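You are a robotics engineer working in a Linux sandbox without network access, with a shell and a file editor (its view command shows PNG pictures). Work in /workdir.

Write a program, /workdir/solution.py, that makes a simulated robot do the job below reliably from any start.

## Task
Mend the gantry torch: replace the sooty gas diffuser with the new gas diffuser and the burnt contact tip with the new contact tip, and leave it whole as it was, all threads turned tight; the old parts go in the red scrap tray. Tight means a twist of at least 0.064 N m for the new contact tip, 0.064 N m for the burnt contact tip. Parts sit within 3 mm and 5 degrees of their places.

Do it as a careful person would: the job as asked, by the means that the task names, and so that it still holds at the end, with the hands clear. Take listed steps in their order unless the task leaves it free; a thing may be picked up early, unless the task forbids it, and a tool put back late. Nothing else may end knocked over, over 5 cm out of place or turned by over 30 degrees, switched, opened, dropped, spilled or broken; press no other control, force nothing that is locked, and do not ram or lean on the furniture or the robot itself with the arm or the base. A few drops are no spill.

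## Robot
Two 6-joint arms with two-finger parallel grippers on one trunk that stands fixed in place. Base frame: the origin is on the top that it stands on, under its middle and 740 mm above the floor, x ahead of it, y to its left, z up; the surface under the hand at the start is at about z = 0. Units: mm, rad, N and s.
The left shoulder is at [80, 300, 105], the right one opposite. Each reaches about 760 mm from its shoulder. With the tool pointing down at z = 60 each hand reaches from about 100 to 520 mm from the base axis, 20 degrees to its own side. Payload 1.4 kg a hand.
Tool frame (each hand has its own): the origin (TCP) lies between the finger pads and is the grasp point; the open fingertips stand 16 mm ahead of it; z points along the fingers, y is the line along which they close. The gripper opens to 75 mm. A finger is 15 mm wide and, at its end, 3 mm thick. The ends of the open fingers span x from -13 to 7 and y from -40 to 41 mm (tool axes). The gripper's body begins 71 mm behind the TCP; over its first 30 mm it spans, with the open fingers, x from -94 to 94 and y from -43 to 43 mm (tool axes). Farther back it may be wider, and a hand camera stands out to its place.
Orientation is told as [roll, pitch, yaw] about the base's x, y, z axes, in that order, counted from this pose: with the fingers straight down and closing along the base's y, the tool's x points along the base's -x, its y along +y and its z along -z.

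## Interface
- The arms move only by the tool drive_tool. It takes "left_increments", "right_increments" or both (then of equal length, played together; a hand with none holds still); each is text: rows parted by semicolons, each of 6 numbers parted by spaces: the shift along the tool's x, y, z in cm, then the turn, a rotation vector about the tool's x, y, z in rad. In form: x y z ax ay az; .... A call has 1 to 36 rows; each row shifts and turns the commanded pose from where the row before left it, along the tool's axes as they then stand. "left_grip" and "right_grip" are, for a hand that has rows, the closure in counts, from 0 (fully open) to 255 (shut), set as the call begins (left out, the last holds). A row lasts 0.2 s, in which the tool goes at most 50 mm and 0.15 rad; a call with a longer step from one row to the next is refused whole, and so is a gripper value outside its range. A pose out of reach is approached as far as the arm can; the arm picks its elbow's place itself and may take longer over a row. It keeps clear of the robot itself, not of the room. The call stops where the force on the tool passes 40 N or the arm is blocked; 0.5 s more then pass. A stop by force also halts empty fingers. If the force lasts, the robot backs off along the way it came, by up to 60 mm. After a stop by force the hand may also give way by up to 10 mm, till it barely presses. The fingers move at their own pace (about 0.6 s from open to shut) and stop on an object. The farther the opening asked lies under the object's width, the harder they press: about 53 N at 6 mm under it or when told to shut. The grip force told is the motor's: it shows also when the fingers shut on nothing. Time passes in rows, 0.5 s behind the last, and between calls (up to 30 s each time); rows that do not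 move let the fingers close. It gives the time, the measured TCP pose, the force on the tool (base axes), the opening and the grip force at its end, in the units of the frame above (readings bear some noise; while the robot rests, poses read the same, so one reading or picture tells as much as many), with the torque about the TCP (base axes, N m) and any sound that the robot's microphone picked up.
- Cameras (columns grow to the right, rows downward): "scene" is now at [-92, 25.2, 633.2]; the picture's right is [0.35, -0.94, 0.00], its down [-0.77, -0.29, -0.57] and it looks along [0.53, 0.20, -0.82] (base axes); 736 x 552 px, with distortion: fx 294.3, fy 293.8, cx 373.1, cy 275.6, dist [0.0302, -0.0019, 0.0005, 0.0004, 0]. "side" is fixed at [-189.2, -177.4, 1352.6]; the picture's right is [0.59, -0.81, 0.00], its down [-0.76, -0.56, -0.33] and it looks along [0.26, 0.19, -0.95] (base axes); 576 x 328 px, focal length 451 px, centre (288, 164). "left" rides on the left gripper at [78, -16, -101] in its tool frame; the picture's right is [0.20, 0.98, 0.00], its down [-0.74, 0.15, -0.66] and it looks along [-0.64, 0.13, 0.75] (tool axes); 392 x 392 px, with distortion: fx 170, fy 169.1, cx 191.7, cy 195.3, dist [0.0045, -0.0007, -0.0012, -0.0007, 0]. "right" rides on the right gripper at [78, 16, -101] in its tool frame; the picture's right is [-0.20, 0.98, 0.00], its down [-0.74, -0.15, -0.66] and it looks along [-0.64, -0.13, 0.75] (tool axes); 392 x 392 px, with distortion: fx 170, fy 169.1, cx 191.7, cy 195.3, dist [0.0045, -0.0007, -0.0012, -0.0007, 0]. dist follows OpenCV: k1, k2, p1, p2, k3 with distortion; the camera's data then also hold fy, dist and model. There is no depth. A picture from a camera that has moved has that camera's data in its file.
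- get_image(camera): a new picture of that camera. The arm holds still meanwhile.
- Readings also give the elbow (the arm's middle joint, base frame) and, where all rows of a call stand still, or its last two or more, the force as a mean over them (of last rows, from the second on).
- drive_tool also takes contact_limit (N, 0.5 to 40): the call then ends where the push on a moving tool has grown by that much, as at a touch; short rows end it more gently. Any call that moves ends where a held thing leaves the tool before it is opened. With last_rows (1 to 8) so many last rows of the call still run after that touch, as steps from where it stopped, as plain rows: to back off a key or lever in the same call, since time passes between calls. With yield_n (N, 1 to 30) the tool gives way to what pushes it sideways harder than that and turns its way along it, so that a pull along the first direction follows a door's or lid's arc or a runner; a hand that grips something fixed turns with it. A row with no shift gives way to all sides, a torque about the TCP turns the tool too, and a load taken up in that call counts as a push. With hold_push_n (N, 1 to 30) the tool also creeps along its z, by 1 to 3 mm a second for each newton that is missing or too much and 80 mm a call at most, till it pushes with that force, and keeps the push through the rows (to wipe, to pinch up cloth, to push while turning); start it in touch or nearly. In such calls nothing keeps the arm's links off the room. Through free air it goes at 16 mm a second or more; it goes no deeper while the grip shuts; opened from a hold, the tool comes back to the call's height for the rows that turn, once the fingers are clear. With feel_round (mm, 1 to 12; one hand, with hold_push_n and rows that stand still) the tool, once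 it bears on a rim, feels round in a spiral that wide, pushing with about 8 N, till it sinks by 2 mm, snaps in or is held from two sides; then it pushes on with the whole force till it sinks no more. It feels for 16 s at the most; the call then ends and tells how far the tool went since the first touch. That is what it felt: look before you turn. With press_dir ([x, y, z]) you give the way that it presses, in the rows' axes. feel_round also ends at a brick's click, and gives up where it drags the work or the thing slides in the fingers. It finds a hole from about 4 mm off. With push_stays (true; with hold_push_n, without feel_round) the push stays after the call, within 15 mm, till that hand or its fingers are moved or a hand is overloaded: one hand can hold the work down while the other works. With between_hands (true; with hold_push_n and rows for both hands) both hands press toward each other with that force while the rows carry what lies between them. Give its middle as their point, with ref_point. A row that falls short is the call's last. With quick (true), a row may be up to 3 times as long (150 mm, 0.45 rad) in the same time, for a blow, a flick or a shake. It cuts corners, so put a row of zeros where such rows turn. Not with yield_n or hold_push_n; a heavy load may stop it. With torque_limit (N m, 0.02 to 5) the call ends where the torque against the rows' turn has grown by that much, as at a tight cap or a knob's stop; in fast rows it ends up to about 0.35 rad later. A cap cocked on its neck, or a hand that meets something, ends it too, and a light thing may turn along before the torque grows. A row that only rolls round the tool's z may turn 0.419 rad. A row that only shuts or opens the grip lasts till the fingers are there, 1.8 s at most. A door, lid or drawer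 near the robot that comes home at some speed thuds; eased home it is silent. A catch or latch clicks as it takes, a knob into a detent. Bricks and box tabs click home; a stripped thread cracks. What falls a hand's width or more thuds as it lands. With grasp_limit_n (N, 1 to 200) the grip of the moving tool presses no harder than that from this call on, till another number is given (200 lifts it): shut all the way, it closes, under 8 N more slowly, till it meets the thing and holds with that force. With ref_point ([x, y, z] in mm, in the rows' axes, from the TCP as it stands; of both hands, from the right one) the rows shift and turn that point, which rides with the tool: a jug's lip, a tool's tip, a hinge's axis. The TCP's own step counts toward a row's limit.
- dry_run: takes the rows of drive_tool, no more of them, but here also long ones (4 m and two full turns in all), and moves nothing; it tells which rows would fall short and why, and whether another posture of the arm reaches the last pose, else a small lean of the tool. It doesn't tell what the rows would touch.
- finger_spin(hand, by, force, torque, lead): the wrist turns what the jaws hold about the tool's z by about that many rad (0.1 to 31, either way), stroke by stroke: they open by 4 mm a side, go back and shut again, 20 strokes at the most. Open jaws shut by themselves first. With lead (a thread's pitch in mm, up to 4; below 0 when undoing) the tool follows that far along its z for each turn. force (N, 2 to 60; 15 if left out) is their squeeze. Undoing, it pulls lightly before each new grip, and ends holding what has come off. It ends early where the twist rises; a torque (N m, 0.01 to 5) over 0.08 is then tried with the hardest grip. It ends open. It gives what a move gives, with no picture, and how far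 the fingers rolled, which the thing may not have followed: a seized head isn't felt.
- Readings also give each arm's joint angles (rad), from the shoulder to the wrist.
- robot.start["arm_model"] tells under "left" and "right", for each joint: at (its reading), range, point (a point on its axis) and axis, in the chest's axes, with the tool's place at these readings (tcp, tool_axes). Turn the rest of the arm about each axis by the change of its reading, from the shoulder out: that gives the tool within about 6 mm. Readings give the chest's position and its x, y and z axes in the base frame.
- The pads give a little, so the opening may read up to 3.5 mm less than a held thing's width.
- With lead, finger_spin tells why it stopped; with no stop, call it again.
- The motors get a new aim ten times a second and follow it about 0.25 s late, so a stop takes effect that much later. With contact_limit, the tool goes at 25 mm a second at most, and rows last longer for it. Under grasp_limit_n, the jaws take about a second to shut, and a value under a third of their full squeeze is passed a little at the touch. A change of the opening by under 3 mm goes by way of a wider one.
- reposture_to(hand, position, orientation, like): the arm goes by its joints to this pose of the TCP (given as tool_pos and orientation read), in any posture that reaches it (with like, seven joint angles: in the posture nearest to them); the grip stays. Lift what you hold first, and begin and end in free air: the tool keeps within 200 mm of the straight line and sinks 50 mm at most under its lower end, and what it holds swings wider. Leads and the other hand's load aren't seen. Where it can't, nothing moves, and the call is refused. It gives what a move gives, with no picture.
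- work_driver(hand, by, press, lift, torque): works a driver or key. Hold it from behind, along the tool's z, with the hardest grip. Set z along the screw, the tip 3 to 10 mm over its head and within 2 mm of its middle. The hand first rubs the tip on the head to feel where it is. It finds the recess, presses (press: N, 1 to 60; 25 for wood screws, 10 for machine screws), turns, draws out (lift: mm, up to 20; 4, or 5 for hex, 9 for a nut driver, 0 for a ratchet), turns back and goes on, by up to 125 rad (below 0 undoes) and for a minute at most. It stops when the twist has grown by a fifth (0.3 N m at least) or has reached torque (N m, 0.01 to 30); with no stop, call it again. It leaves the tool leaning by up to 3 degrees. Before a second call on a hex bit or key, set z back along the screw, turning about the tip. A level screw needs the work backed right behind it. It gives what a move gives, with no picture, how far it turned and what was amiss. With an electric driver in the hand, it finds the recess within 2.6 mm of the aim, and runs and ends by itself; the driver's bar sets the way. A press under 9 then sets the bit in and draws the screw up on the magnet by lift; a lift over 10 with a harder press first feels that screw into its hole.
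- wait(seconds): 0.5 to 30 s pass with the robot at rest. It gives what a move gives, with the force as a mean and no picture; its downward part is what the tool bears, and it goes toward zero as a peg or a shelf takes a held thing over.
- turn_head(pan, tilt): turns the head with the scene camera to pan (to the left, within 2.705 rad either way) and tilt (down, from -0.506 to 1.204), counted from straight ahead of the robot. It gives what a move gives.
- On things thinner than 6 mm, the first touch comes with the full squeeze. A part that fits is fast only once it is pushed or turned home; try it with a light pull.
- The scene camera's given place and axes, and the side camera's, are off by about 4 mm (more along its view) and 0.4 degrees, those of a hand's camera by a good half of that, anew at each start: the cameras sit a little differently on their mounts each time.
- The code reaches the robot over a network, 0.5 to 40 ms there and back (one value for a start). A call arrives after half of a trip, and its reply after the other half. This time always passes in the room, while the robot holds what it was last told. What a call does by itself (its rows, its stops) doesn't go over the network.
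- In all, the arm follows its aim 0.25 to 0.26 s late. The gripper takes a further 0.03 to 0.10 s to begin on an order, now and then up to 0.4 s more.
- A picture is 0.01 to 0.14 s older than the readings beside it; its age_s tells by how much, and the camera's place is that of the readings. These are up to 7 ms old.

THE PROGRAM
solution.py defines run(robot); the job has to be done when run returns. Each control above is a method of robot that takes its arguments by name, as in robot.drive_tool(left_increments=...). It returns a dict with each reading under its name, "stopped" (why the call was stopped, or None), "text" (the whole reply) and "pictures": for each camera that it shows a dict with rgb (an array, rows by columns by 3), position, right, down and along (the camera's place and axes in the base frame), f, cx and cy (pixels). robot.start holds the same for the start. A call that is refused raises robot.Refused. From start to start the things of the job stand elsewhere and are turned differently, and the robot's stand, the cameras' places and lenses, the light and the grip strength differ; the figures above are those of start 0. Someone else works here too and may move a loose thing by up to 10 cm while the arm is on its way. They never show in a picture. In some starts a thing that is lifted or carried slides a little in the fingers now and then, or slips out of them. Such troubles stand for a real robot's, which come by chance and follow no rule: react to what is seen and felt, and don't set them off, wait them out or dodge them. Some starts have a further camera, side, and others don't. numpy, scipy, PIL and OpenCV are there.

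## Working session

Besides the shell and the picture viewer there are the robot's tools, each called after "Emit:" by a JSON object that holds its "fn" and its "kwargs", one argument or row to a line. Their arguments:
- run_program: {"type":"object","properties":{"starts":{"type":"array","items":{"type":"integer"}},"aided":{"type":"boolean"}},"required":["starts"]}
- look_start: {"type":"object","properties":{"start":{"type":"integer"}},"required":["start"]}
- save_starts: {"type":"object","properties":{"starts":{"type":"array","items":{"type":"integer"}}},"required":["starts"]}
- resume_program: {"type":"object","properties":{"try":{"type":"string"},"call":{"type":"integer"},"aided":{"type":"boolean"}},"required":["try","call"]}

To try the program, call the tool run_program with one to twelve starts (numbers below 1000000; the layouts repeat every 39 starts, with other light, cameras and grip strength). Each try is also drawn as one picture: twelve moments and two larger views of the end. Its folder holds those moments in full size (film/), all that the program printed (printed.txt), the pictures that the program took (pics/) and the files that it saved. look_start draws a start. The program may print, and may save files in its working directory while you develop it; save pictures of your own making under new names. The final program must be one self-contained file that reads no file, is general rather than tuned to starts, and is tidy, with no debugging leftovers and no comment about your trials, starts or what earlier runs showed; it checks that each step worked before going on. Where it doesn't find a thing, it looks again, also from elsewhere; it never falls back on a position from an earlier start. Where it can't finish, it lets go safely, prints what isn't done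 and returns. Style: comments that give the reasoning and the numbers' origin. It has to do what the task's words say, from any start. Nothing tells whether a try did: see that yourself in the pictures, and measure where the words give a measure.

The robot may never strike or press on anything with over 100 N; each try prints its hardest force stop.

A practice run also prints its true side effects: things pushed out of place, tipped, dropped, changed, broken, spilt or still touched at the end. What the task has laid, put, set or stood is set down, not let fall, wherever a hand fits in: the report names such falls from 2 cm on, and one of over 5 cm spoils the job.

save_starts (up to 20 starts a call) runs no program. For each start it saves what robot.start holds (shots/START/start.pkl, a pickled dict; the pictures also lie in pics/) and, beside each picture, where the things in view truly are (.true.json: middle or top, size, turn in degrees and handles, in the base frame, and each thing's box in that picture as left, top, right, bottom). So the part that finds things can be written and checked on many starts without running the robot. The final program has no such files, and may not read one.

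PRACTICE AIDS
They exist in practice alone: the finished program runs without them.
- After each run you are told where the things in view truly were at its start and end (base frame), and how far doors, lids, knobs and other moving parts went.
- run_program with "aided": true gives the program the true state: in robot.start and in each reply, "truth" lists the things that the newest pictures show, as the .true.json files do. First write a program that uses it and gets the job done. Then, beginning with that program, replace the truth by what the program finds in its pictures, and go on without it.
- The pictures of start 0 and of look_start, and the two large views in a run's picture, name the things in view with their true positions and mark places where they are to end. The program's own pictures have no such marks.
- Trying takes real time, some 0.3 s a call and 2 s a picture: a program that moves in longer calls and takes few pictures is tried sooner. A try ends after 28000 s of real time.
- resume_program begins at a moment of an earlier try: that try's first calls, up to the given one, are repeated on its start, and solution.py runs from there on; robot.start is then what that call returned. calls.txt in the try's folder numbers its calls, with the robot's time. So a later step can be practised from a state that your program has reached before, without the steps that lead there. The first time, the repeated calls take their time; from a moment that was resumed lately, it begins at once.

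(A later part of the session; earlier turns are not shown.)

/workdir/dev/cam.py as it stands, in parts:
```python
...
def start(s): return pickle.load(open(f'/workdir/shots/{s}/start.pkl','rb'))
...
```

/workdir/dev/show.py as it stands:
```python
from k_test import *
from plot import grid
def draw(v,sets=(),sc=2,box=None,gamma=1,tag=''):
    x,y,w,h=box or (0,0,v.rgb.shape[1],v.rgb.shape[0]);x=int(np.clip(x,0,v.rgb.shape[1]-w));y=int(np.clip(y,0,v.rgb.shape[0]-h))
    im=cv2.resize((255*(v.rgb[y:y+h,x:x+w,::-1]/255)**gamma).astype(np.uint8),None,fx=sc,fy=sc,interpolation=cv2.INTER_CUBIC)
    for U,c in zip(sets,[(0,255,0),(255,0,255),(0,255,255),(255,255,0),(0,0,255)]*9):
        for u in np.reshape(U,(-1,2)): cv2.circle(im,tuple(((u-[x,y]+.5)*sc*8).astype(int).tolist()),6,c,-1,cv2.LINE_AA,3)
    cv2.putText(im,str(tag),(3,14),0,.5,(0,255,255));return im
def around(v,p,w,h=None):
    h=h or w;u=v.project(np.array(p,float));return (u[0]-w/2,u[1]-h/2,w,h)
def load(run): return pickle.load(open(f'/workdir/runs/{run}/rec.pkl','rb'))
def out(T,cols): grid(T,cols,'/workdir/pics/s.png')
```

```bash
cd /workdir; cat dev/wrap.py | head -120; grep -n -i -B12 -A6 "trouble" runs/042_start78/log.txt | cut -c1-220 | head -80
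```

```text
# development only: logs what the job does, records the hand pictures with believed poses
import os
os.environ['OMP_NUM_THREADS']='1'
from k_steps import *
import k_arm,k_cell,k_job,k_steps,pickle,time,traceback
np.set_printoptions(precision=1,suppress=True,linewidth=200)
cv2.setNumThreads(1)
LOG=None;REC=[];J=[None];TRUTH={};NCALL=[0];NOW=[0.]
NAMES={'nozzle':'long copper nozzle','scrap tray':'red scrap tray'}
def log(*a):
    print('%4d %4.0f'%(NCALL[0],NOW[0]),*a,file=LOG,flush=True)
class Spy:
    def __init__(s,r):s._r=r;s.start=r.start;s.Refused=r.Refused
    def __getattr__(s,n):
        f=getattr(s._r,n)
        def g(**k):
            try:r=f(**k)
            except s.Refused as e:log('REFUSED',n,e);raise
            finally:NCALL[0]+=1
            if 'time' in r:NOW[0]=r['time']
            if n=='get_image' and r.get('truth'):
                TRUTH.clear();TRUTH.update({t['name']:t for t in r['truth'] if 'centre' in t})
            h=[l for l in r.get('text','').split('\n') if 'heard' in l or 'leant' in l]
            if h or r.get('stopped'):log('   !!',n,h,r.get('stopped'))
            if n=='drive_tool' and 'out of reach' in r['text']:log('   oor:',r['text'][r['text'].index('out of reach'):][40:170].replace('\n',' '))
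            if n=='dry_run' and 'fall short' in r['text']:log('   dry:',r['text'][:150].replace('\n',' '))
            return r
        return g
def where(a):
    h=a.hand;return '%s %s h%d l%.2f o%.1f'%(a.name[0],h[:3,3],np.degrees(heading_of(h)),np.arccos(-h[2,2]),a.opening)
def tw(name):
    t=TRUTH.get(NAMES.get(name,name));j=J[0]
    if not t or j.base is None:return None
    N=getattr(j,'N',None)
    return np.array(t['centre'])-N if N is not None else carry(j.base,t['centre'])
def hook(cls,name,after=None,before=None):
    f=getattr(cls,name)
    def g(self,*a,**k):
        if before:log(name,before(self,*a,**k))
        r=f(self,*a,**k)
        if after:
            m=after(self,r,*a,**k)
            if m is not None:log(name,m)
        return r
    setattr(cls,name,g)
def rec(j,arm,view,tag):
    REC.append(dict(tag=tag,n=NCALL[0],h=arm and arm.name,rgb=view.rgb.astype(np.uint8),focal=view.focal,centre=view.centre,dist=view.dist,frame=view.frame.copy(),
      hand=arm and arm.hand,opening=arm and arm.opening,link=arm and arm.link.copy(),load=arm and arm.load and arm.load.name,held=arm and arm.held,
      things={t.name:t.frame for t in j.things},truth={k:(tw(k),v['yaw'],v['tilt']) for k,v in TRUTH.items()}))
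def st(j,r,arm,view):
    rec(j,arm,view,'look');S=arm.camera_slopes();d=np.sqrt(np.trace((S@arm.doubt@S.T)[:3,:3]))
    m='#%d %s %s sd%.1f'%(len(REC)-1,r,where(arm),d)
    if arm.load and tw(arm.load.name) is not None:m+=' load err %s'%(carry(arm.hand@arm.held,arm.load.middle)-tw(arm.load.name))
    return m
hook(Cell,'sight_torch',st)
def se(j,r,view,thing,arm=None):
    t=tw(thing.name)
    if not r:return '%s NO (true %s)'%(thing.name,t)
    return '%s %s %s fit%.2f err %s'%(thing.name,thing.centre,'up' if thing.frame[2,2]>.7 else 'lying%d'%np.degrees(np.arctan2(thing.frame[1,2],thing.frame[0,2])),thing.fit,t is not None and thing.centre-t)
hook(Cell,'sees',se)
hook(Cell,'survey',lambda j,r,*a:rec(j,None,j.overview,'survey') or '#%d'%(len(REC)-1))
hook(Cell,'search',before=lambda j,t,*a:t.name)
hook(Handler,'approach',lambda j,r,p,pl:'%s cost%d op%d arc%d %s'%(p.name,r.cost,r.opening,len(r.arc),where(r.arm)))
hook(Handler,'shut_on',lambda j,r,a,p,*k:where(a)+' F%s'%np.array(a.reply[a.name+'_ft_force']))
hook(Handler,'lift',lambda j,r,a,p,*k,**kw:where(a))
def ml(j,r,a,v):
    t=tw(a.load.name);return '%s %d -> err %s'%(j.fitted[0]*[1,1,1,57,57,57],j.fitted[1],t is not None and carry(a.hand@a.held,a.load.middle)-t)
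hook(Handler,'measure_load',ml)
hook(Handler,'bring',lambda j,r,a,*k,**kw:'%s goal %s'%(where(a),r[0][:3,3]))
hook(Handler,'let_go',before=lambda j,a,p,away:where(a)+' foot %s F%s'%((a.hand@a.held)[:3,3] if a.load else '',np.array(a.reply[a.name+'_ft_force'])))
hook(Job,'holds_fast',lambda j,r,a:'%s rose %.1f %s'%(r,j.rose,where(a)))
hook(Job,'swing_back',before=lambda j,p,arc:where(p.arm)+' tw %s'%getattr(j,'twists',''))
hook(Job,'foot_height',lambda j,r,a:'%s F%s'%((a.hand@a.held)[:3,3],np.array(a.reply[a.name+'_ft_force'])))
hook(Job,'check_on_torch',lambda j,r,*a:'%.2f'%j.share)
hook(Job,'check_scrapped',lambda j,r,*a:'%.2f'%j.share)
hook(Job,'tighten',lambda j,r,*a:'%s friction %.2f'%(j.twists,j.friction))
hook(Job,'fit_nozzle',lambda j,r,*a:'%s %d'%(j.fitted[0]*[1,1,1,57,57,57],j.fitted[1]))
_settle=Arm.settle
def settle(a,hand,within=.6,point=(0,0,0),**k):
    M=[];f=a.follow
    def g(*x,**y):M.append(carry(hand,point)-carry(a.hand,point));f(*x,**y)
    a.follow=g
    try:_settle(a,hand,within,point,**k)
    finally:
        del a.follow
        if len(M)>6:log('settle',*M,carry(hand,point)-carry(a.hand,point))
Arm.settle=settle
_follow=Arm.follow;RL={}
def follow(a,*x,**k):
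    _follow(a,*x,**k);RL.setdefault(a.name,[]).append(a.rest_lead.copy())
Arm.follow=follow
for n in 'prepare take_nozzle_off fit_diffuser fit_tip fit_nozzle recover'.split():hook(Job,n,before=lambda j:'========')
hook(Job,'scrap',before=lambda j,p:'======== '+p.name)
_init=Trouble.__init__
def ti(s,*a):_init(s,*a);log('TROUBLE',*a)
Trouble.__init__=ti
def run(robot):
    global LOG
    LOG=open('log.txt','w');t0=time.process_time()
    j=J[0]=Job(Spy(robot))
    for t in robot.start.get('truth') or []:
        if t['name']=='long copper nozzle':j.N=np.array(t['centre'])*FLAT
    try:j.run()
    except Exception:traceback.print_exc(file=LOG);print('CRASH',traceback.format_exc()[-600:])
    finally:
        for n,r in RL.items():log('rest_lead',n,np.min(r,0)*1e3,np.max(r,0)*1e3)
        pickle.dump(REC,open('rec.pkl','wb'));print('calls',NCALL[0],'pics',len(REC),'time',NOW[0],'cpu %d'%(time.process_time()-t0))
107- 200  453 sees tip rack [  30.6 -221.6    8. ] up fit0.98 err False
108- 200  453 sees new contact tip [  29.4 -100.5   22.5] up fit0.90 err [-0.6 -0.5 -0.5]
109- 200  453 sees new gas diffuser [ -36.8 -263.3   10. ] up fit0.89 err [ 1.2 -1.3  0. ]
110- 200  453 sees nozzle [-130.2  -58.8   38. ] up fit1.02 err [0.8 0.2 0. ]
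111- 200  453 sees burnt contact tip NO (true [ -3. 346.  10.])
112- 200  453 sees sooty gas diffuser [ -8.8 301.3  14. ] lying140 fit0.77 err [0.2 0.3 0. ]
113- 200  453 survey #22
114- 203  463 approach new gas diffuser cost12 op38 arc0 r [ -41.1 -264.8   94.9] h0 l0.28 o38.3
115- 204  463 sight_torch #23 False r [ -41.1 -264.8   94.9] h0 l0.28 o38.3 sd3.7
116- 204  463 sees new gas diffuser [ -36.1 -264.3   10. ] up fit1.03 err [ 1.9 -2.3  0. ]
117- 206  465 sight_torch #24 False r [ -40.6 -265.    45.3] h0 l0.27 o38.3 sd4.0
118- 206  465 sees new gas diffuser [ -36.  -265.4   10. ] up fit0.91 err [ 2.  -3.4  0. ]
119: 215  480 TROUBLE the right hand does not get to its place
120- 215  480 settle [ 5.   2.1 -0.7] [ 5.   1.6 -0.6] [ 5.4  1.  -0.4] [ 4.6  2.  -0.5] [ 4.5  1.9 -0.6] [ 4.9  1.4 -0.5] [ 4.3  1.9 -0.8] [ 4.4  1.4 -0.6] [ 5.2  0.8 -0.6]
121- 215  480 recover ========
122- 220  491 fit_diffuser ========
123- 221  491 sees scrap tray [ -7.1 302.5  16. ] up fit0.99 err [2.9 1.5 0. ]
124- 221  491 sees tip rack [  31.1 -221.4    8. ] up fit1.00 err False
125- 221  491 sees new contact tip [  29.6 -100.6   22.5] up fit0.90 err [-0.4 -0.6 -0.5]
```

```bash
cd /workdir; cat runs/042_start72/printed.txt | tail -30; ls runs/042_start72; cat dev/sm.py
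```

```text
The torch is mended.
calls 476 pics 47 time 1052.5 cpu 51
calls.txt
film
film.png
log.txt
pics
printed.txt
rec.pkl
solution.py
# sm.py run : short summary of each start of a run
import sys,glob,re,pickle,numpy as np
np.set_printoptions(precision=1,suppress=True,linewidth=200)
for r in sys.argv[1:]:
  for d in sorted(glob.glob('/workdir/runs/%03d_start*'%int(r))):
    T=open(d+'/log.txt').read().replace('np.float64','');L=pickle.load(open(d+'/rec.pkl','rb'))
    def sec(a,b):
        m=re.search(a+' ========(.*?)(%s ========|\Z)'%b,T,re.S);return m.group(1) if m else ''
    def tr(s):return len(set(re.findall(r'^ *(\d+) +\d+ foot_height',s,re.M)))
    heard=re.findall(r"heard: ([^']*)'",T)
    t=L[-1]['truth'];nz=t.get('long copper nozzle')
    print(d[-11:],'tries',tr(sec('fit_diffuser','fit_tip')),tr(sec('fit_tip','fit_nozzle')),tr(sec('fit_nozzle','xxx')),heard,re.findall(r'tighten (.*)',T),re.findall(r'fit_nozzle \[(.*)\]',T)[-1:] and re.findall(r'fit_nozzle \[(.*)\]',T)[-1].split()[2],nz and nz[1:],re.findall('TROUBLE (.*)',T),'oor',T.count('oor:'),'dry',T.count('dry:'),'settle',T.count('settle'))
```

```bash
cd /workdir; sed -n 112,150p runs/042_start78/log.txt | cut -c1-220; sed -n 200,222p runs/042_start78/calls.txt | cut -c1-200; cat dev/v.py
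```

```text
 200  453 sees sooty gas diffuser [ -8.8 301.3  14. ] lying140 fit0.77 err [0.2 0.3 0. ]
 200  453 survey #22
 203  463 approach new gas diffuser cost12 op38 arc0 r [ -41.1 -264.8   94.9] h0 l0.28 o38.3
 204  463 sight_torch #23 False r [ -41.1 -264.8   94.9] h0 l0.28 o38.3 sd3.7
 204  463 sees new gas diffuser [ -36.1 -264.3   10. ] up fit1.03 err [ 1.9 -2.3  0. ]
 206  465 sight_torch #24 False r [ -40.6 -265.    45.3] h0 l0.27 o38.3 sd4.0
 206  465 sees new gas diffuser [ -36.  -265.4   10. ] up fit0.91 err [ 2.  -3.4  0. ]
 215  480 TROUBLE the right hand does not get to its place
 215  480 settle [ 5.   2.1 -0.7] [ 5.   1.6 -0.6] [ 5.4  1.  -0.4] [ 4.6  2.  -0.5] [ 4.5  1.9 -0.6] [ 4.9  1.4 -0.5] [ 4.3  1.9 -0.8] [ 4.4  1.4 -0.6] [ 5.2  0.8 -0.6]
 215  480 recover ========
 220  491 fit_diffuser ========
 221  491 sees scrap tray [ -7.1 302.5  16. ] up fit0.99 err [2.9 1.5 0. ]
 221  491 sees tip rack [  31.1 -221.4    8. ] up fit1.00 err False
 221  491 sees new contact tip [  29.6 -100.6   22.5] up fit0.90 err [-0.4 -0.6 -0.5]
 221  491 sees new gas diffuser [ -36.9 -263.3   10. ] up fit0.93 err [ 1.1 -1.3  0. ]
 221  491 sees nozzle [-130.2  -58.8   38. ] up fit1.02 err [0.8 0.2 0. ]
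 221  491 sees burnt contact tip NO (true [ -3. 346.  10.])
 221  491 sees sooty gas diffuser [ -8.9 301.1  14. ] lying140 fit0.77 err [0.1 0.1 0. ]
 221  491 survey #25
 224  500 approach new gas diffuser cost12 op38 arc0 r [ -39.3 -265.4   96.9] h60 l0.29 o37.7
 225  500 sight_torch #26 True r [ -38.6 -265.7   95.4] h60 l0.28 o37.7 sd1.2
 225  500 sees new gas diffuser [ -37.7 -263.5   10. ] up fit1.03 err [ 0.3 -1.5  0. ]
 227  503 sight_torch #27 True r [ -40.7 -265.5   46.2] h59 l0.28 o37.7 sd1.2
 227  503 sees new gas diffuser [ -37.6 -263.8   10. ] up fit1.03 err [ 0.4 -1.8  0. ]
 232  513 shut_on r [ -38.9 -266.3   20.7] h59 l0.28 o19.1 F[-1.3 -0.5 -0.2]
 233  516 lift r [ -37.6 -267.2   95.4] h59 l0.29 o19.1
 236  521 sight_torch #28 True r [ -3.4  -0.1 148.4] h60 l0.29 o19.1 sd0.3 load err [ 1.   1.5 -1.3]
 236  521 measure_load [-0.1 -0.5  1.  -0.   0.  -0. ] 27 -> err [ 1.4  1.1 -0.2]
 236  521 bring r [ -3.4  -0.1 148.4] h60 l0.29 o19.1 goal [ 0.  0. 79.]
 238  523 sight_torch #29 True r [ -0.2  -1.5 119.6] h59 l0.28 o19.1 sd0.2 load err [ 0.6  0.6 -0.1]
 252  545 settle [-0.5  1.4 -1.4] [-0.9 -0.6 -3.9] [ 1.  -0.1 -1.8] [-0.   0.7 -1.9] [-1.6 -1.1 -3. ] [-0.7 -1.7 -2.9] [1.3 0.7 0.4] [0.9 0.1 0.3] [0.2 0.5 0.2]
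 253  547 foot_height [ 0.7  0.6 95.6] F[1.5 2.3 1.6]
 253  547 foot_height [ 0.7  0.6 95.6] F[1.5 2.3 1.6]
 254  550 foot_height [ 0.9  0.3 79.3] F[0.8 0.8 1.4]
 254  550 let_go r [-0.9 -2.  99. ] h59 l0.29 o19.1 foot [ 0.9  0.3 79.3] F[0.8 0.8 1.4]
 258  555 sight_torch #30 True r [ -1.6  -2.7 156. ] h60 l0.30 o33.0 sd0.2
 258  555 check_on_torch 0.71
 258  555 fit_tip ========
 261  562 sees scrap tray [ -7.  302.5  16. ] up fit0.99 err [3.  1.5 0. ]
200 453.3 s get_image
201 457.4 s drive_tool
202 457.6 s dry_run
203 462.7 s drive_tool
204 462.8 s get_image
205 465.4 s drive_tool
206 465.4 s get_image
207 467.6 s drive_tool
208 469.2 s drive_tool
209 470.7 s drive_tool
210 472.3 s drive_tool
211 473.8 s drive_tool
212 475.5 s drive_tool
213 477.0 s drive_tool
214 478.6 s drive_tool
215 480.1 s drive_tool
216 482.2 s wait
217 483.5 s drive_tool
218 486.3 s drive_tool
219 486.4 s dry_run
220 491.3 s drive_tool
221 491.4 s get_image
222 495.0 s drive_tool
# v.py run idx[:box] ...   draws recorded views with the believed things
from k_steps import *
from show import draw,load,out,unrec,around
import sys,glob
def runs(n):
    n,s=n.split('_');return f'{int(n):03d}_start{s}'
PROF={'nozzle':NOZZLE,'burnt contact tip':TIP,'new contact tip':TIP,'sooty gas diffuser':DIFFUSER,'new gas diffuser':DIFFUSER}
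if __name__=='__main__':
  T=[]
  for a in sys.argv[1:]:
    if a[0]=='r':L=load(runs(a[1:]));continue
    i,*z=a.split(':');l=L[int(i)];v=unrec(l);S=[]
    F=dict(l['things'])
    if l['load']:F[l['load']]=l['hand']@l['held']
    for n,f in F.items():
        if f is not None and n in PROF:
            try:S.append(v.project(silhouette(PROF[n],carry(inverse(f),v.eye),5)[0],f))
            except Exception:pass
    if z:
        q=z[0].split(',');w=int(q[-1]);p=np.array(q[:3],float) if len(q)>1 else carry(l['hand'],(0,0,10))
        T.append(cv2.resize(draw(v,S,max(1,480//w),around(v,p,w),.8,a),(480,480)))
    else:T.append(cv2.resize(draw(v,S,2,None,.8,a),(480,480)))
  out(T,min(len(T),3))
```

View /workdir/runs/042_start78/film.png

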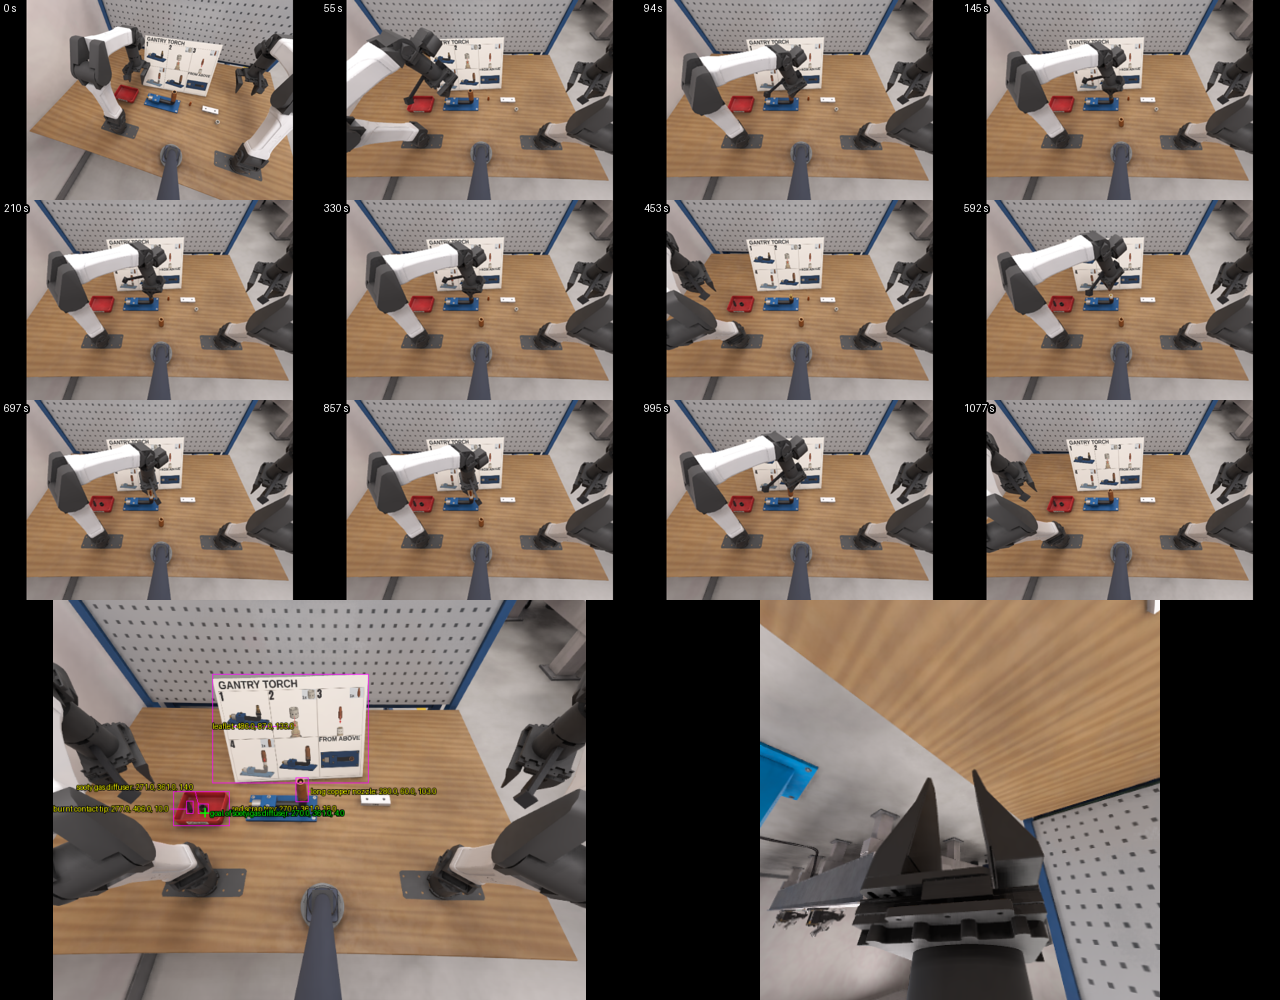

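```bash
cd /workdir/dev; python3 - <<'E'
import pickle,numpy as np
np.set_printoptions(precision=3,suppress=True,linewidth=200)
L=pickle.load(open('/workdir/runs/042_start78/rec.pkl','rb'))
for i in 23,24,26,27: print(i,L[i]['link'],L[i]['hand'][:3,3])
E
python3 v.py r42_78 23 24 27; grep -n "leaflet" /workdir/runs/042_start72/log.txt | head; grep -n "approach\|bring\|!!" /workdir/runs/042_start72/log.txt | cut -c1-160
```

```text
23 [ 0.477 -0.36   2.234  1.002 -0.089 -0.545] [ -41.063 -264.756   94.876]
24 [ 0.478 -0.31   2.401  0.795 -0.09  -0.547] [ -40.582 -265.018   45.321]
26 [ 0.448 -0.356  2.224  1.018  0.201  0.499] [ -38.645 -265.674   95.435]
27 [ 0.459 -0.327  2.402  0.81   0.196  0.487] [ -40.716 -265.5     46.241]
19:  39   95 approach nozzle cost16 op45 arc0 l [ -3.4   2.9 221.3] h-45 l0.41 o45.9
22:  44  106    !! drive_tool ['heard: pop'] None
26:  47  111 bring l [-104.5  125.8  131.7] h-45 l0.41 o27.1 goal [-100.1  119.7    0. ]
42:  61  146 approach burnt contact tip cost11 op28 arc9 r [ -3.6  -0.6 167. ] h14 l0.42 o28.0
83: 173  406 bring r [-10.1 245.  107. ] h90 l0.42 o10.7 goal [ -7.8 271.6   4. ]
96: 187  445 approach sooty gas diffuser cost52 op38 arc0 l [ -5.9   1.9 150.6] h-74 l0.16 o38.0
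102: 200  468 bring l [ -9.3 300.2 100.5] h29 l0.16 o19.0 goal [ -7.8 301.7   4. ]
116: 212  497 approach new gas diffuser cost13 op38 arc0 r [ -62.2 -110.3   96.2] h29 l0.28 o37.8
125: 221  511 bring r [ -2.2  -4.2 145.2] h59 l0.27 o18.9 goal [ 0.  0. 79.]
141: 242  554 approach new contact tip cost18 op29 arc0 r [-146.1  -83.2  101. ] h165 l0.43 o29.2
150: 252  571 bring r [ -1.   -6.1 166.7] h75 l0.41 o10.8 goal [ 0.  0. 94.]
156: 275  619 approach new contact tip cost1 op28 arc9 r [  2.2  -0.4 172.9] h120 l0.28 o27.6
198: 420  946 approach nozzle cost12 op45 arc0 l [-102.   128.9  139.4] h-45 l0.44 o46.0
207: 433  968 bring l [ -1.9   6.1 218.8] h-44 l0.41 o27.1 goal [ 0.  0. 65.]
214: 458 1020 approach nozzle cost10 op45 arc0 r [ -6.   -1.9 231.7] h60 l0.28 o45.5
217: 467 1037    !! drive_tool ['heard: snap'] None
```

View /workdir/pics/s.png

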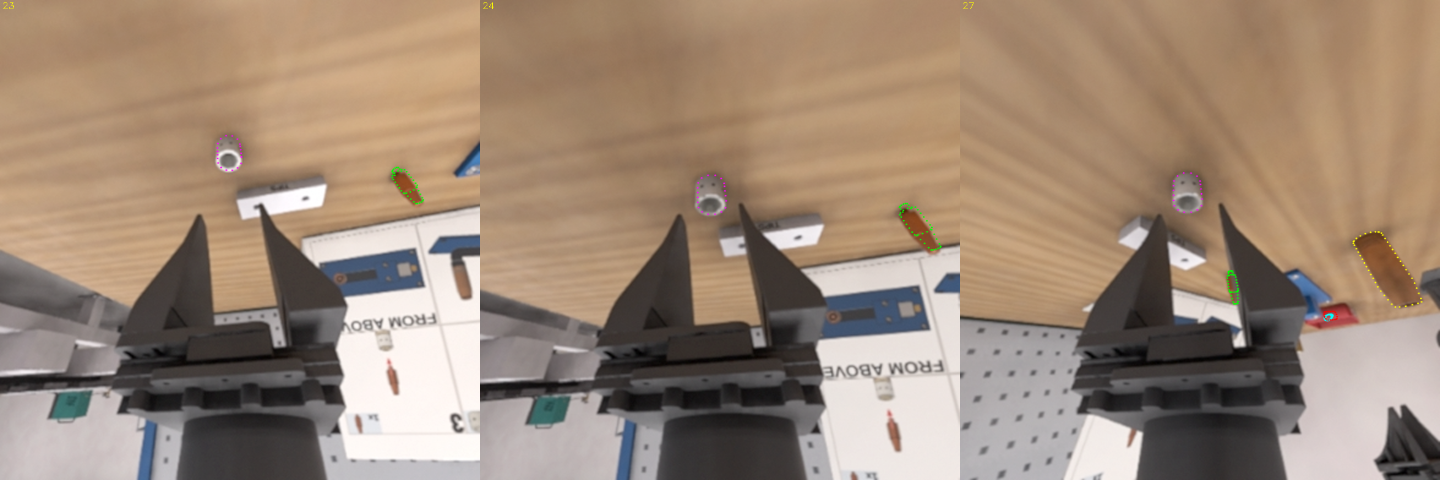

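View /workdir/runs/042_start72/film.png

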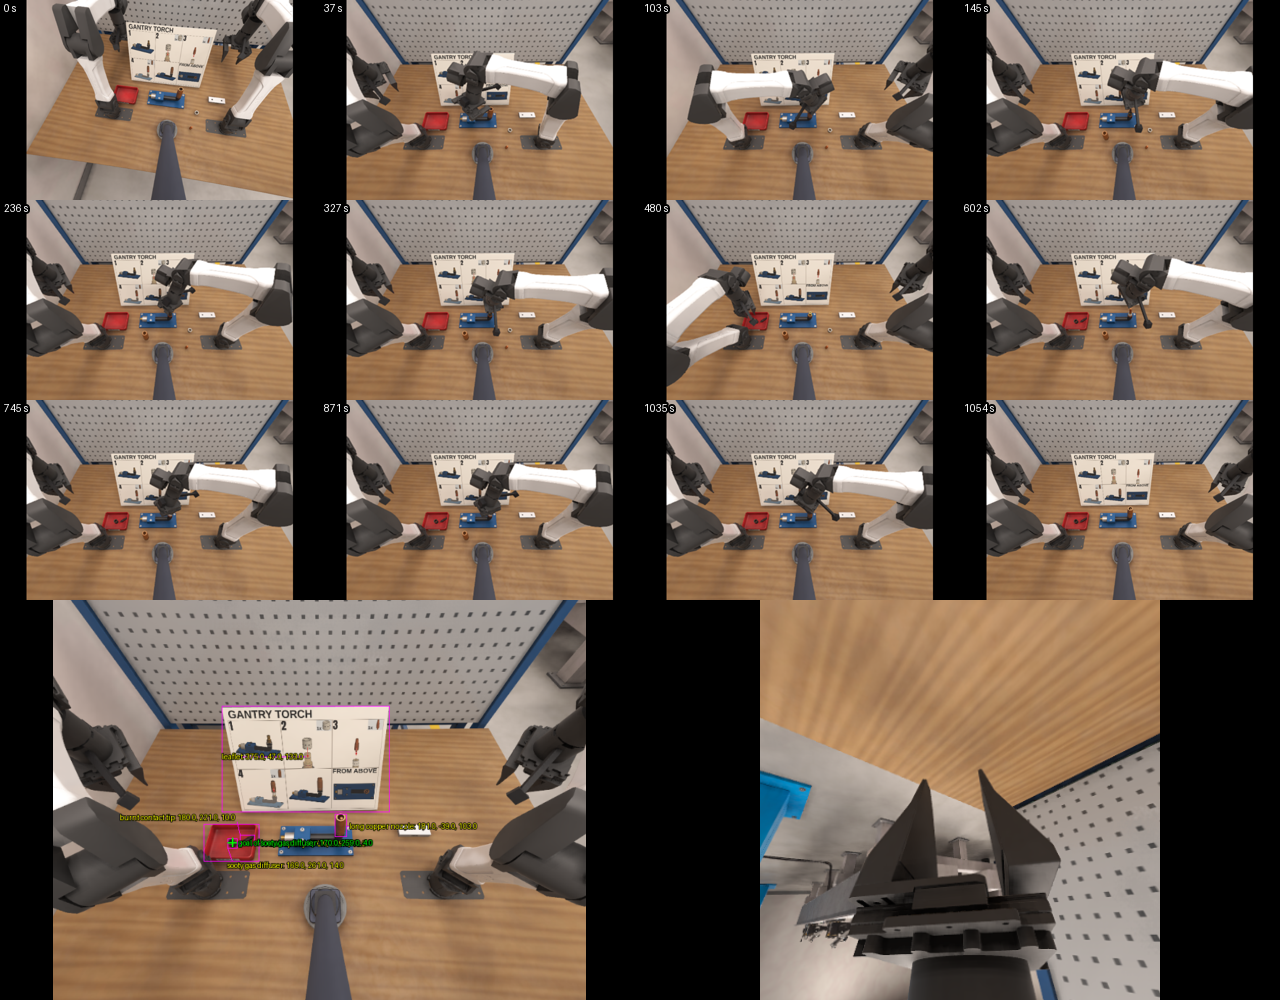

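```bash
cd /workdir/dev; python3 - <<'E'
import pickle,numpy as np
np.set_printoptions(precision=1,suppress=True,linewidth=200)
L=pickle.load(open('/workdir/runs/042_start72/rec.pkl','rb'))
last=None
for i,l in enumerate(L):
    t=l['truth'].get('leaflet')
    if t is not None and str(t)!=last: print(i,l['n'],l['tag'],t); last=str(t)
E
ls /workdir/shots | head -50 | tr '\n' ' '; grep -A12 '"leaflet"' /workdir/shots/33/pics/*scene.true.json | tr -d ' \n' | cut -c1-400
```

```text
0 8 survey (array([195.,  87., 133.]), -89.0, 0)
0 1 10 11 12 13 14 15 16 17 18 19 2 20 21 22 23 24 25 26 27 28 29 3 30 31 32 33 34 35 36 37 38 4 5 6 7 8 9 {"time_s":0.0,"things":[{"name":"newgasdiffuser","centre":[118.0,-148.0,10.0],"size":[20.0,20.0,20.0],"yaw":-20.0,"tilt":0,"foot_top_z":[0.0,20.0],"box":[454,286,466,299]},{"name":"newcontacttip","centre":[31.0,-119.0,23.0],"size":[13.0,11.0,45.0],"yaw":-138.0,"tilt":0,"foot_top_z":[0.0,45.0],"box":[441,327,450,337]},{"name":"longcoppernozzle","centre":[180.0,-40.0,103.0],"size":[28.0,28.0,76.0],"
```

```bash
cd /workdir/dev; python3 - <<'E'
import pickle,numpy as np,json,glob
np.set_printoptions(precision=1,suppress=True,linewidth=200)
for s in range(39):
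    S=pickle.load(open(f'/workdir/shots/{s}/start.pkl','rb'))
    T={}
    for f in glob.glob(f'/workdir/shots/{s}/pics/*.true.json'):
        for t in json.load(open(f))['things']:T[t['name']]=t
    l=T.get('leaflet')
    print(s,np.array(S['left_tool_pos']),np.array(S['right_tool_pos']),l and (l['centre'],l['size'],l['yaw']))
E
ls /workdir/shots/33/pics
```

```text
0 [307.2 292.8 120.1] [ 400.7 -292.8  121.9] ([486.0, 87.0, 133.0], [420.0, 193.0, 265.0], -86.0)
1 [400.9 293.4 119. ] [ 307.9 -292.8  125.9] ([454.0, -131.0, 133.0], [420.0, 193.0, 265.0], -100.0)
2 [397.9 292.  117.1] [ 401.  -292.3  122.3] ([491.0, 82.0, 133.0], [420.0, 193.0, 265.0], -96.0)
3 [307.3 293.2 124.5] [ 399.2 -293.3  122.5] ([448.0, 128.0, 133.0], [420.0, 193.0, 265.0], -86.0)
4 [399.5 291.6 117.2] [ 306.7 -293.7  124.5] ([464.0, -97.0, 133.0], [420.0, 193.0, 265.0], -94.0)
5 [399.  292.3 117.7] [ 308.  -292.8  125.2] ([417.0, -142.0, 133.0], [420.0, 193.0, 265.0], -88.0)
6 [399.7 291.8 116.4] [ 398.5 -293.2  122.9] ([512.0, 4.0, 133.0], [420.0, 193.0, 265.0], -105.0)
7 [398.4 292.  115.2] [ 399.4 -291.8  122.8] ([515.0, -33.0, 133.0], [420.0, 193.0, 265.0], -89.0)
8 [308.6 292.4 129.2] [ 400.  -292.5  123.6] ([497.0, 66.0, 133.0], [420.0, 193.0, 265.0], -78.0)
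9 [307.6 293.  125.8] [ 398.9 -293.3  123.5] ([512.0, 71.0, 133.0], [420.0, 193.0, 265.0], -75.0)
10 [400.7 292.6 115.6] [ 400.1 -292.6  123. ] ([520.0, 88.0, 133.0], [420.0, 193.0, 265.0], -93.0)
11 [299.4 240.7 127.3] [ 400.2 -292.5  122.7] ([432.0, 59.0, 133.0], [420.0, 193.0, 265.0], -79.0)
12 [399.9 292.1 119.8] [ 306.7 -293.5  124.5] ([459.0, -160.0, 133.0], [420.0, 193.0, 265.0], -85.0)
13 [398.9 292.7 114.3] [ 306.8 -292.2  124.9] ([474.0, -77.0, 133.0], [420.0, 193.0, 265.0], -87.0)
14 [400.9 292.8 117.2] [ 307.1 -293.8  124.9] ([494.0, -65.0, 133.0], [420.0, 193.0, 265.0], -105.0)
15 [398.7 293.1 115.8] [ 400.7 -293.4  122.5] ([514.0, 21.0, 133.0], [420.0, 193.0, 265.0], -94.0)
16 [400.2 292.5 117.1] [ 307.9 -292.6  124.3] ([459.0, -74.0, 133.0], [420.0, 193.0, 265.0], -91.0)
17 [308.  292.6 125.5] [ 400.7 -292.6  122. ] ([460.0, 33.0, 133.0], [420.0, 193.0, 265.0], -94.0)
18 [306.9 293.8 127. ] [ 400.1 -291.3  122.8] ([500.0, 43.0, 133.0], [420.0, 193.0, 265.0], -78.0)
19 [308.1 293.6 135.1] [ 399.6 -292.4  122.6] ([482.0, 84.0, 133.0], [420.0, 193.0, 265.0], -78.0)
20 [400.1 291.7 117.5] [ 399.  -292.2  123.7] ([507.0, -99.0, 133.0], [420.0, 193.0, 265.0], -87.0)
21 [306.5 292.9 116.5] [ 399.1 -293.1  122.9] ([503.0, 37.0, 133.0], [420.0, 193.0, 265.0], -83.0)
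22 [400.  293.2 114.9] [ 399.6 -293.   122.5] ([530.0, 123.0, 133.0], [420.0, 193.0, 265.0], -103.0)
23 [308.5 292.8 141.8] [ 399.5 -291.8  123.1] ([433.0, 112.0, 133.0], [420.0, 193.0, 265.0], -92.0)
24 [307.6 292.5 130.5] [ 400.1 -291.8  122.1] ([438.0, 74.0, 133.0], [420.0, 193.0, 265.0], -89.0)
25 [399.1 292.6 123.3] [ 396.6 -291.8  126.2] ([498.0, -192.0, 133.0], [420.0, 193.0, 265.0], -93.0)
26 [400.2 292.1 113.6] [ 400.7 -292.2  122.2] ([519.0, -14.0, 133.0], [420.0, 193.0, 265.0], -95.0)
27 [399.6 292.  106.1] [ 399.9 -293.2  124.2] ([507.0, 95.0, 133.0], [420.0, 193.0, 265.0], -100.0)
28 [399.1 291.7 111.9] [ 398.  -293.1  127.1] ([509.0, -9.0, 133.0], [420.0, 193.0, 265.0], -88.0)
29 [399.3 292.3 116.5] [ 397.8 -293.5  127. ] ([494.0, 117.0, 133.0], [420.0, 193.0, 265.0], -108.0)
30 [398.9 291.7 115.9] [ 399.4 -292.   122.8] ([504.0, -181.0, 133.0], [420.0, 193.0, 265.0], -72.0)
31 [308.8 292.7 118. ] [ 399.8 -292.   122.2] ([442.0, 92.0, 133.0], [420.0, 193.0, 265.0], -89.0)
32 [396.6 291.8 117.2] [ 400.6 -292.7  122.7] ([495.0, 74.0, 133.0], [420.0, 193.0, 265.0], -103.0)
33 [399.4 295.2 120.8] [ 399.8 -293.4  123.4] ([377.0, 46.0, 133.0], [420.0, 193.0, 265.0], -90.0)
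34 [398.7 291.4 115.1] [ 400.1 -292.7  122.4] ([517.0, -22.0, 133.0], [420.0, 193.0, 265.0], -77.0)
35 [398.2 291.7 115.5] [ 400.3 -291.9  122.9] ([515.0, -10.0, 133.0], [420.0, 193.0, 265.0], -81.0)
36 [399.  291.3 115.6] [ 398.9 -293.6  122.8] ([519.0, 70.0, 133.0], [420.0, 193.0, 265.0], -99.0)
37 [400.  292.4 117.6] [ 398.8 -292.6  122.5] ([515.0, 97.0, 133.0], [420.0, 193.0, 265.0], -88.0)
38 [306.4 293.3 127.4] [ 400.5 -293.1  122.2] ([438.0, 231.0, 133.0], [420.0, 193.0, 265.0], -78.0)
000_left.json
000_left.png
000_left.true.json
000_right.json
000_right.png
000_right.true.json
000_scene.json
000_scene.png
000_scene.true.json
000_side.json
000_side.png
000_side.true.json
```

```bash
cd /workdir; cp solution.py dev/solution_v3.py; cp dev/sol_wrap.py solution.py; cat solution.py
```

```text
import sys
sys.path.insert(0,'/workdir/dev')
from wrap import run
```

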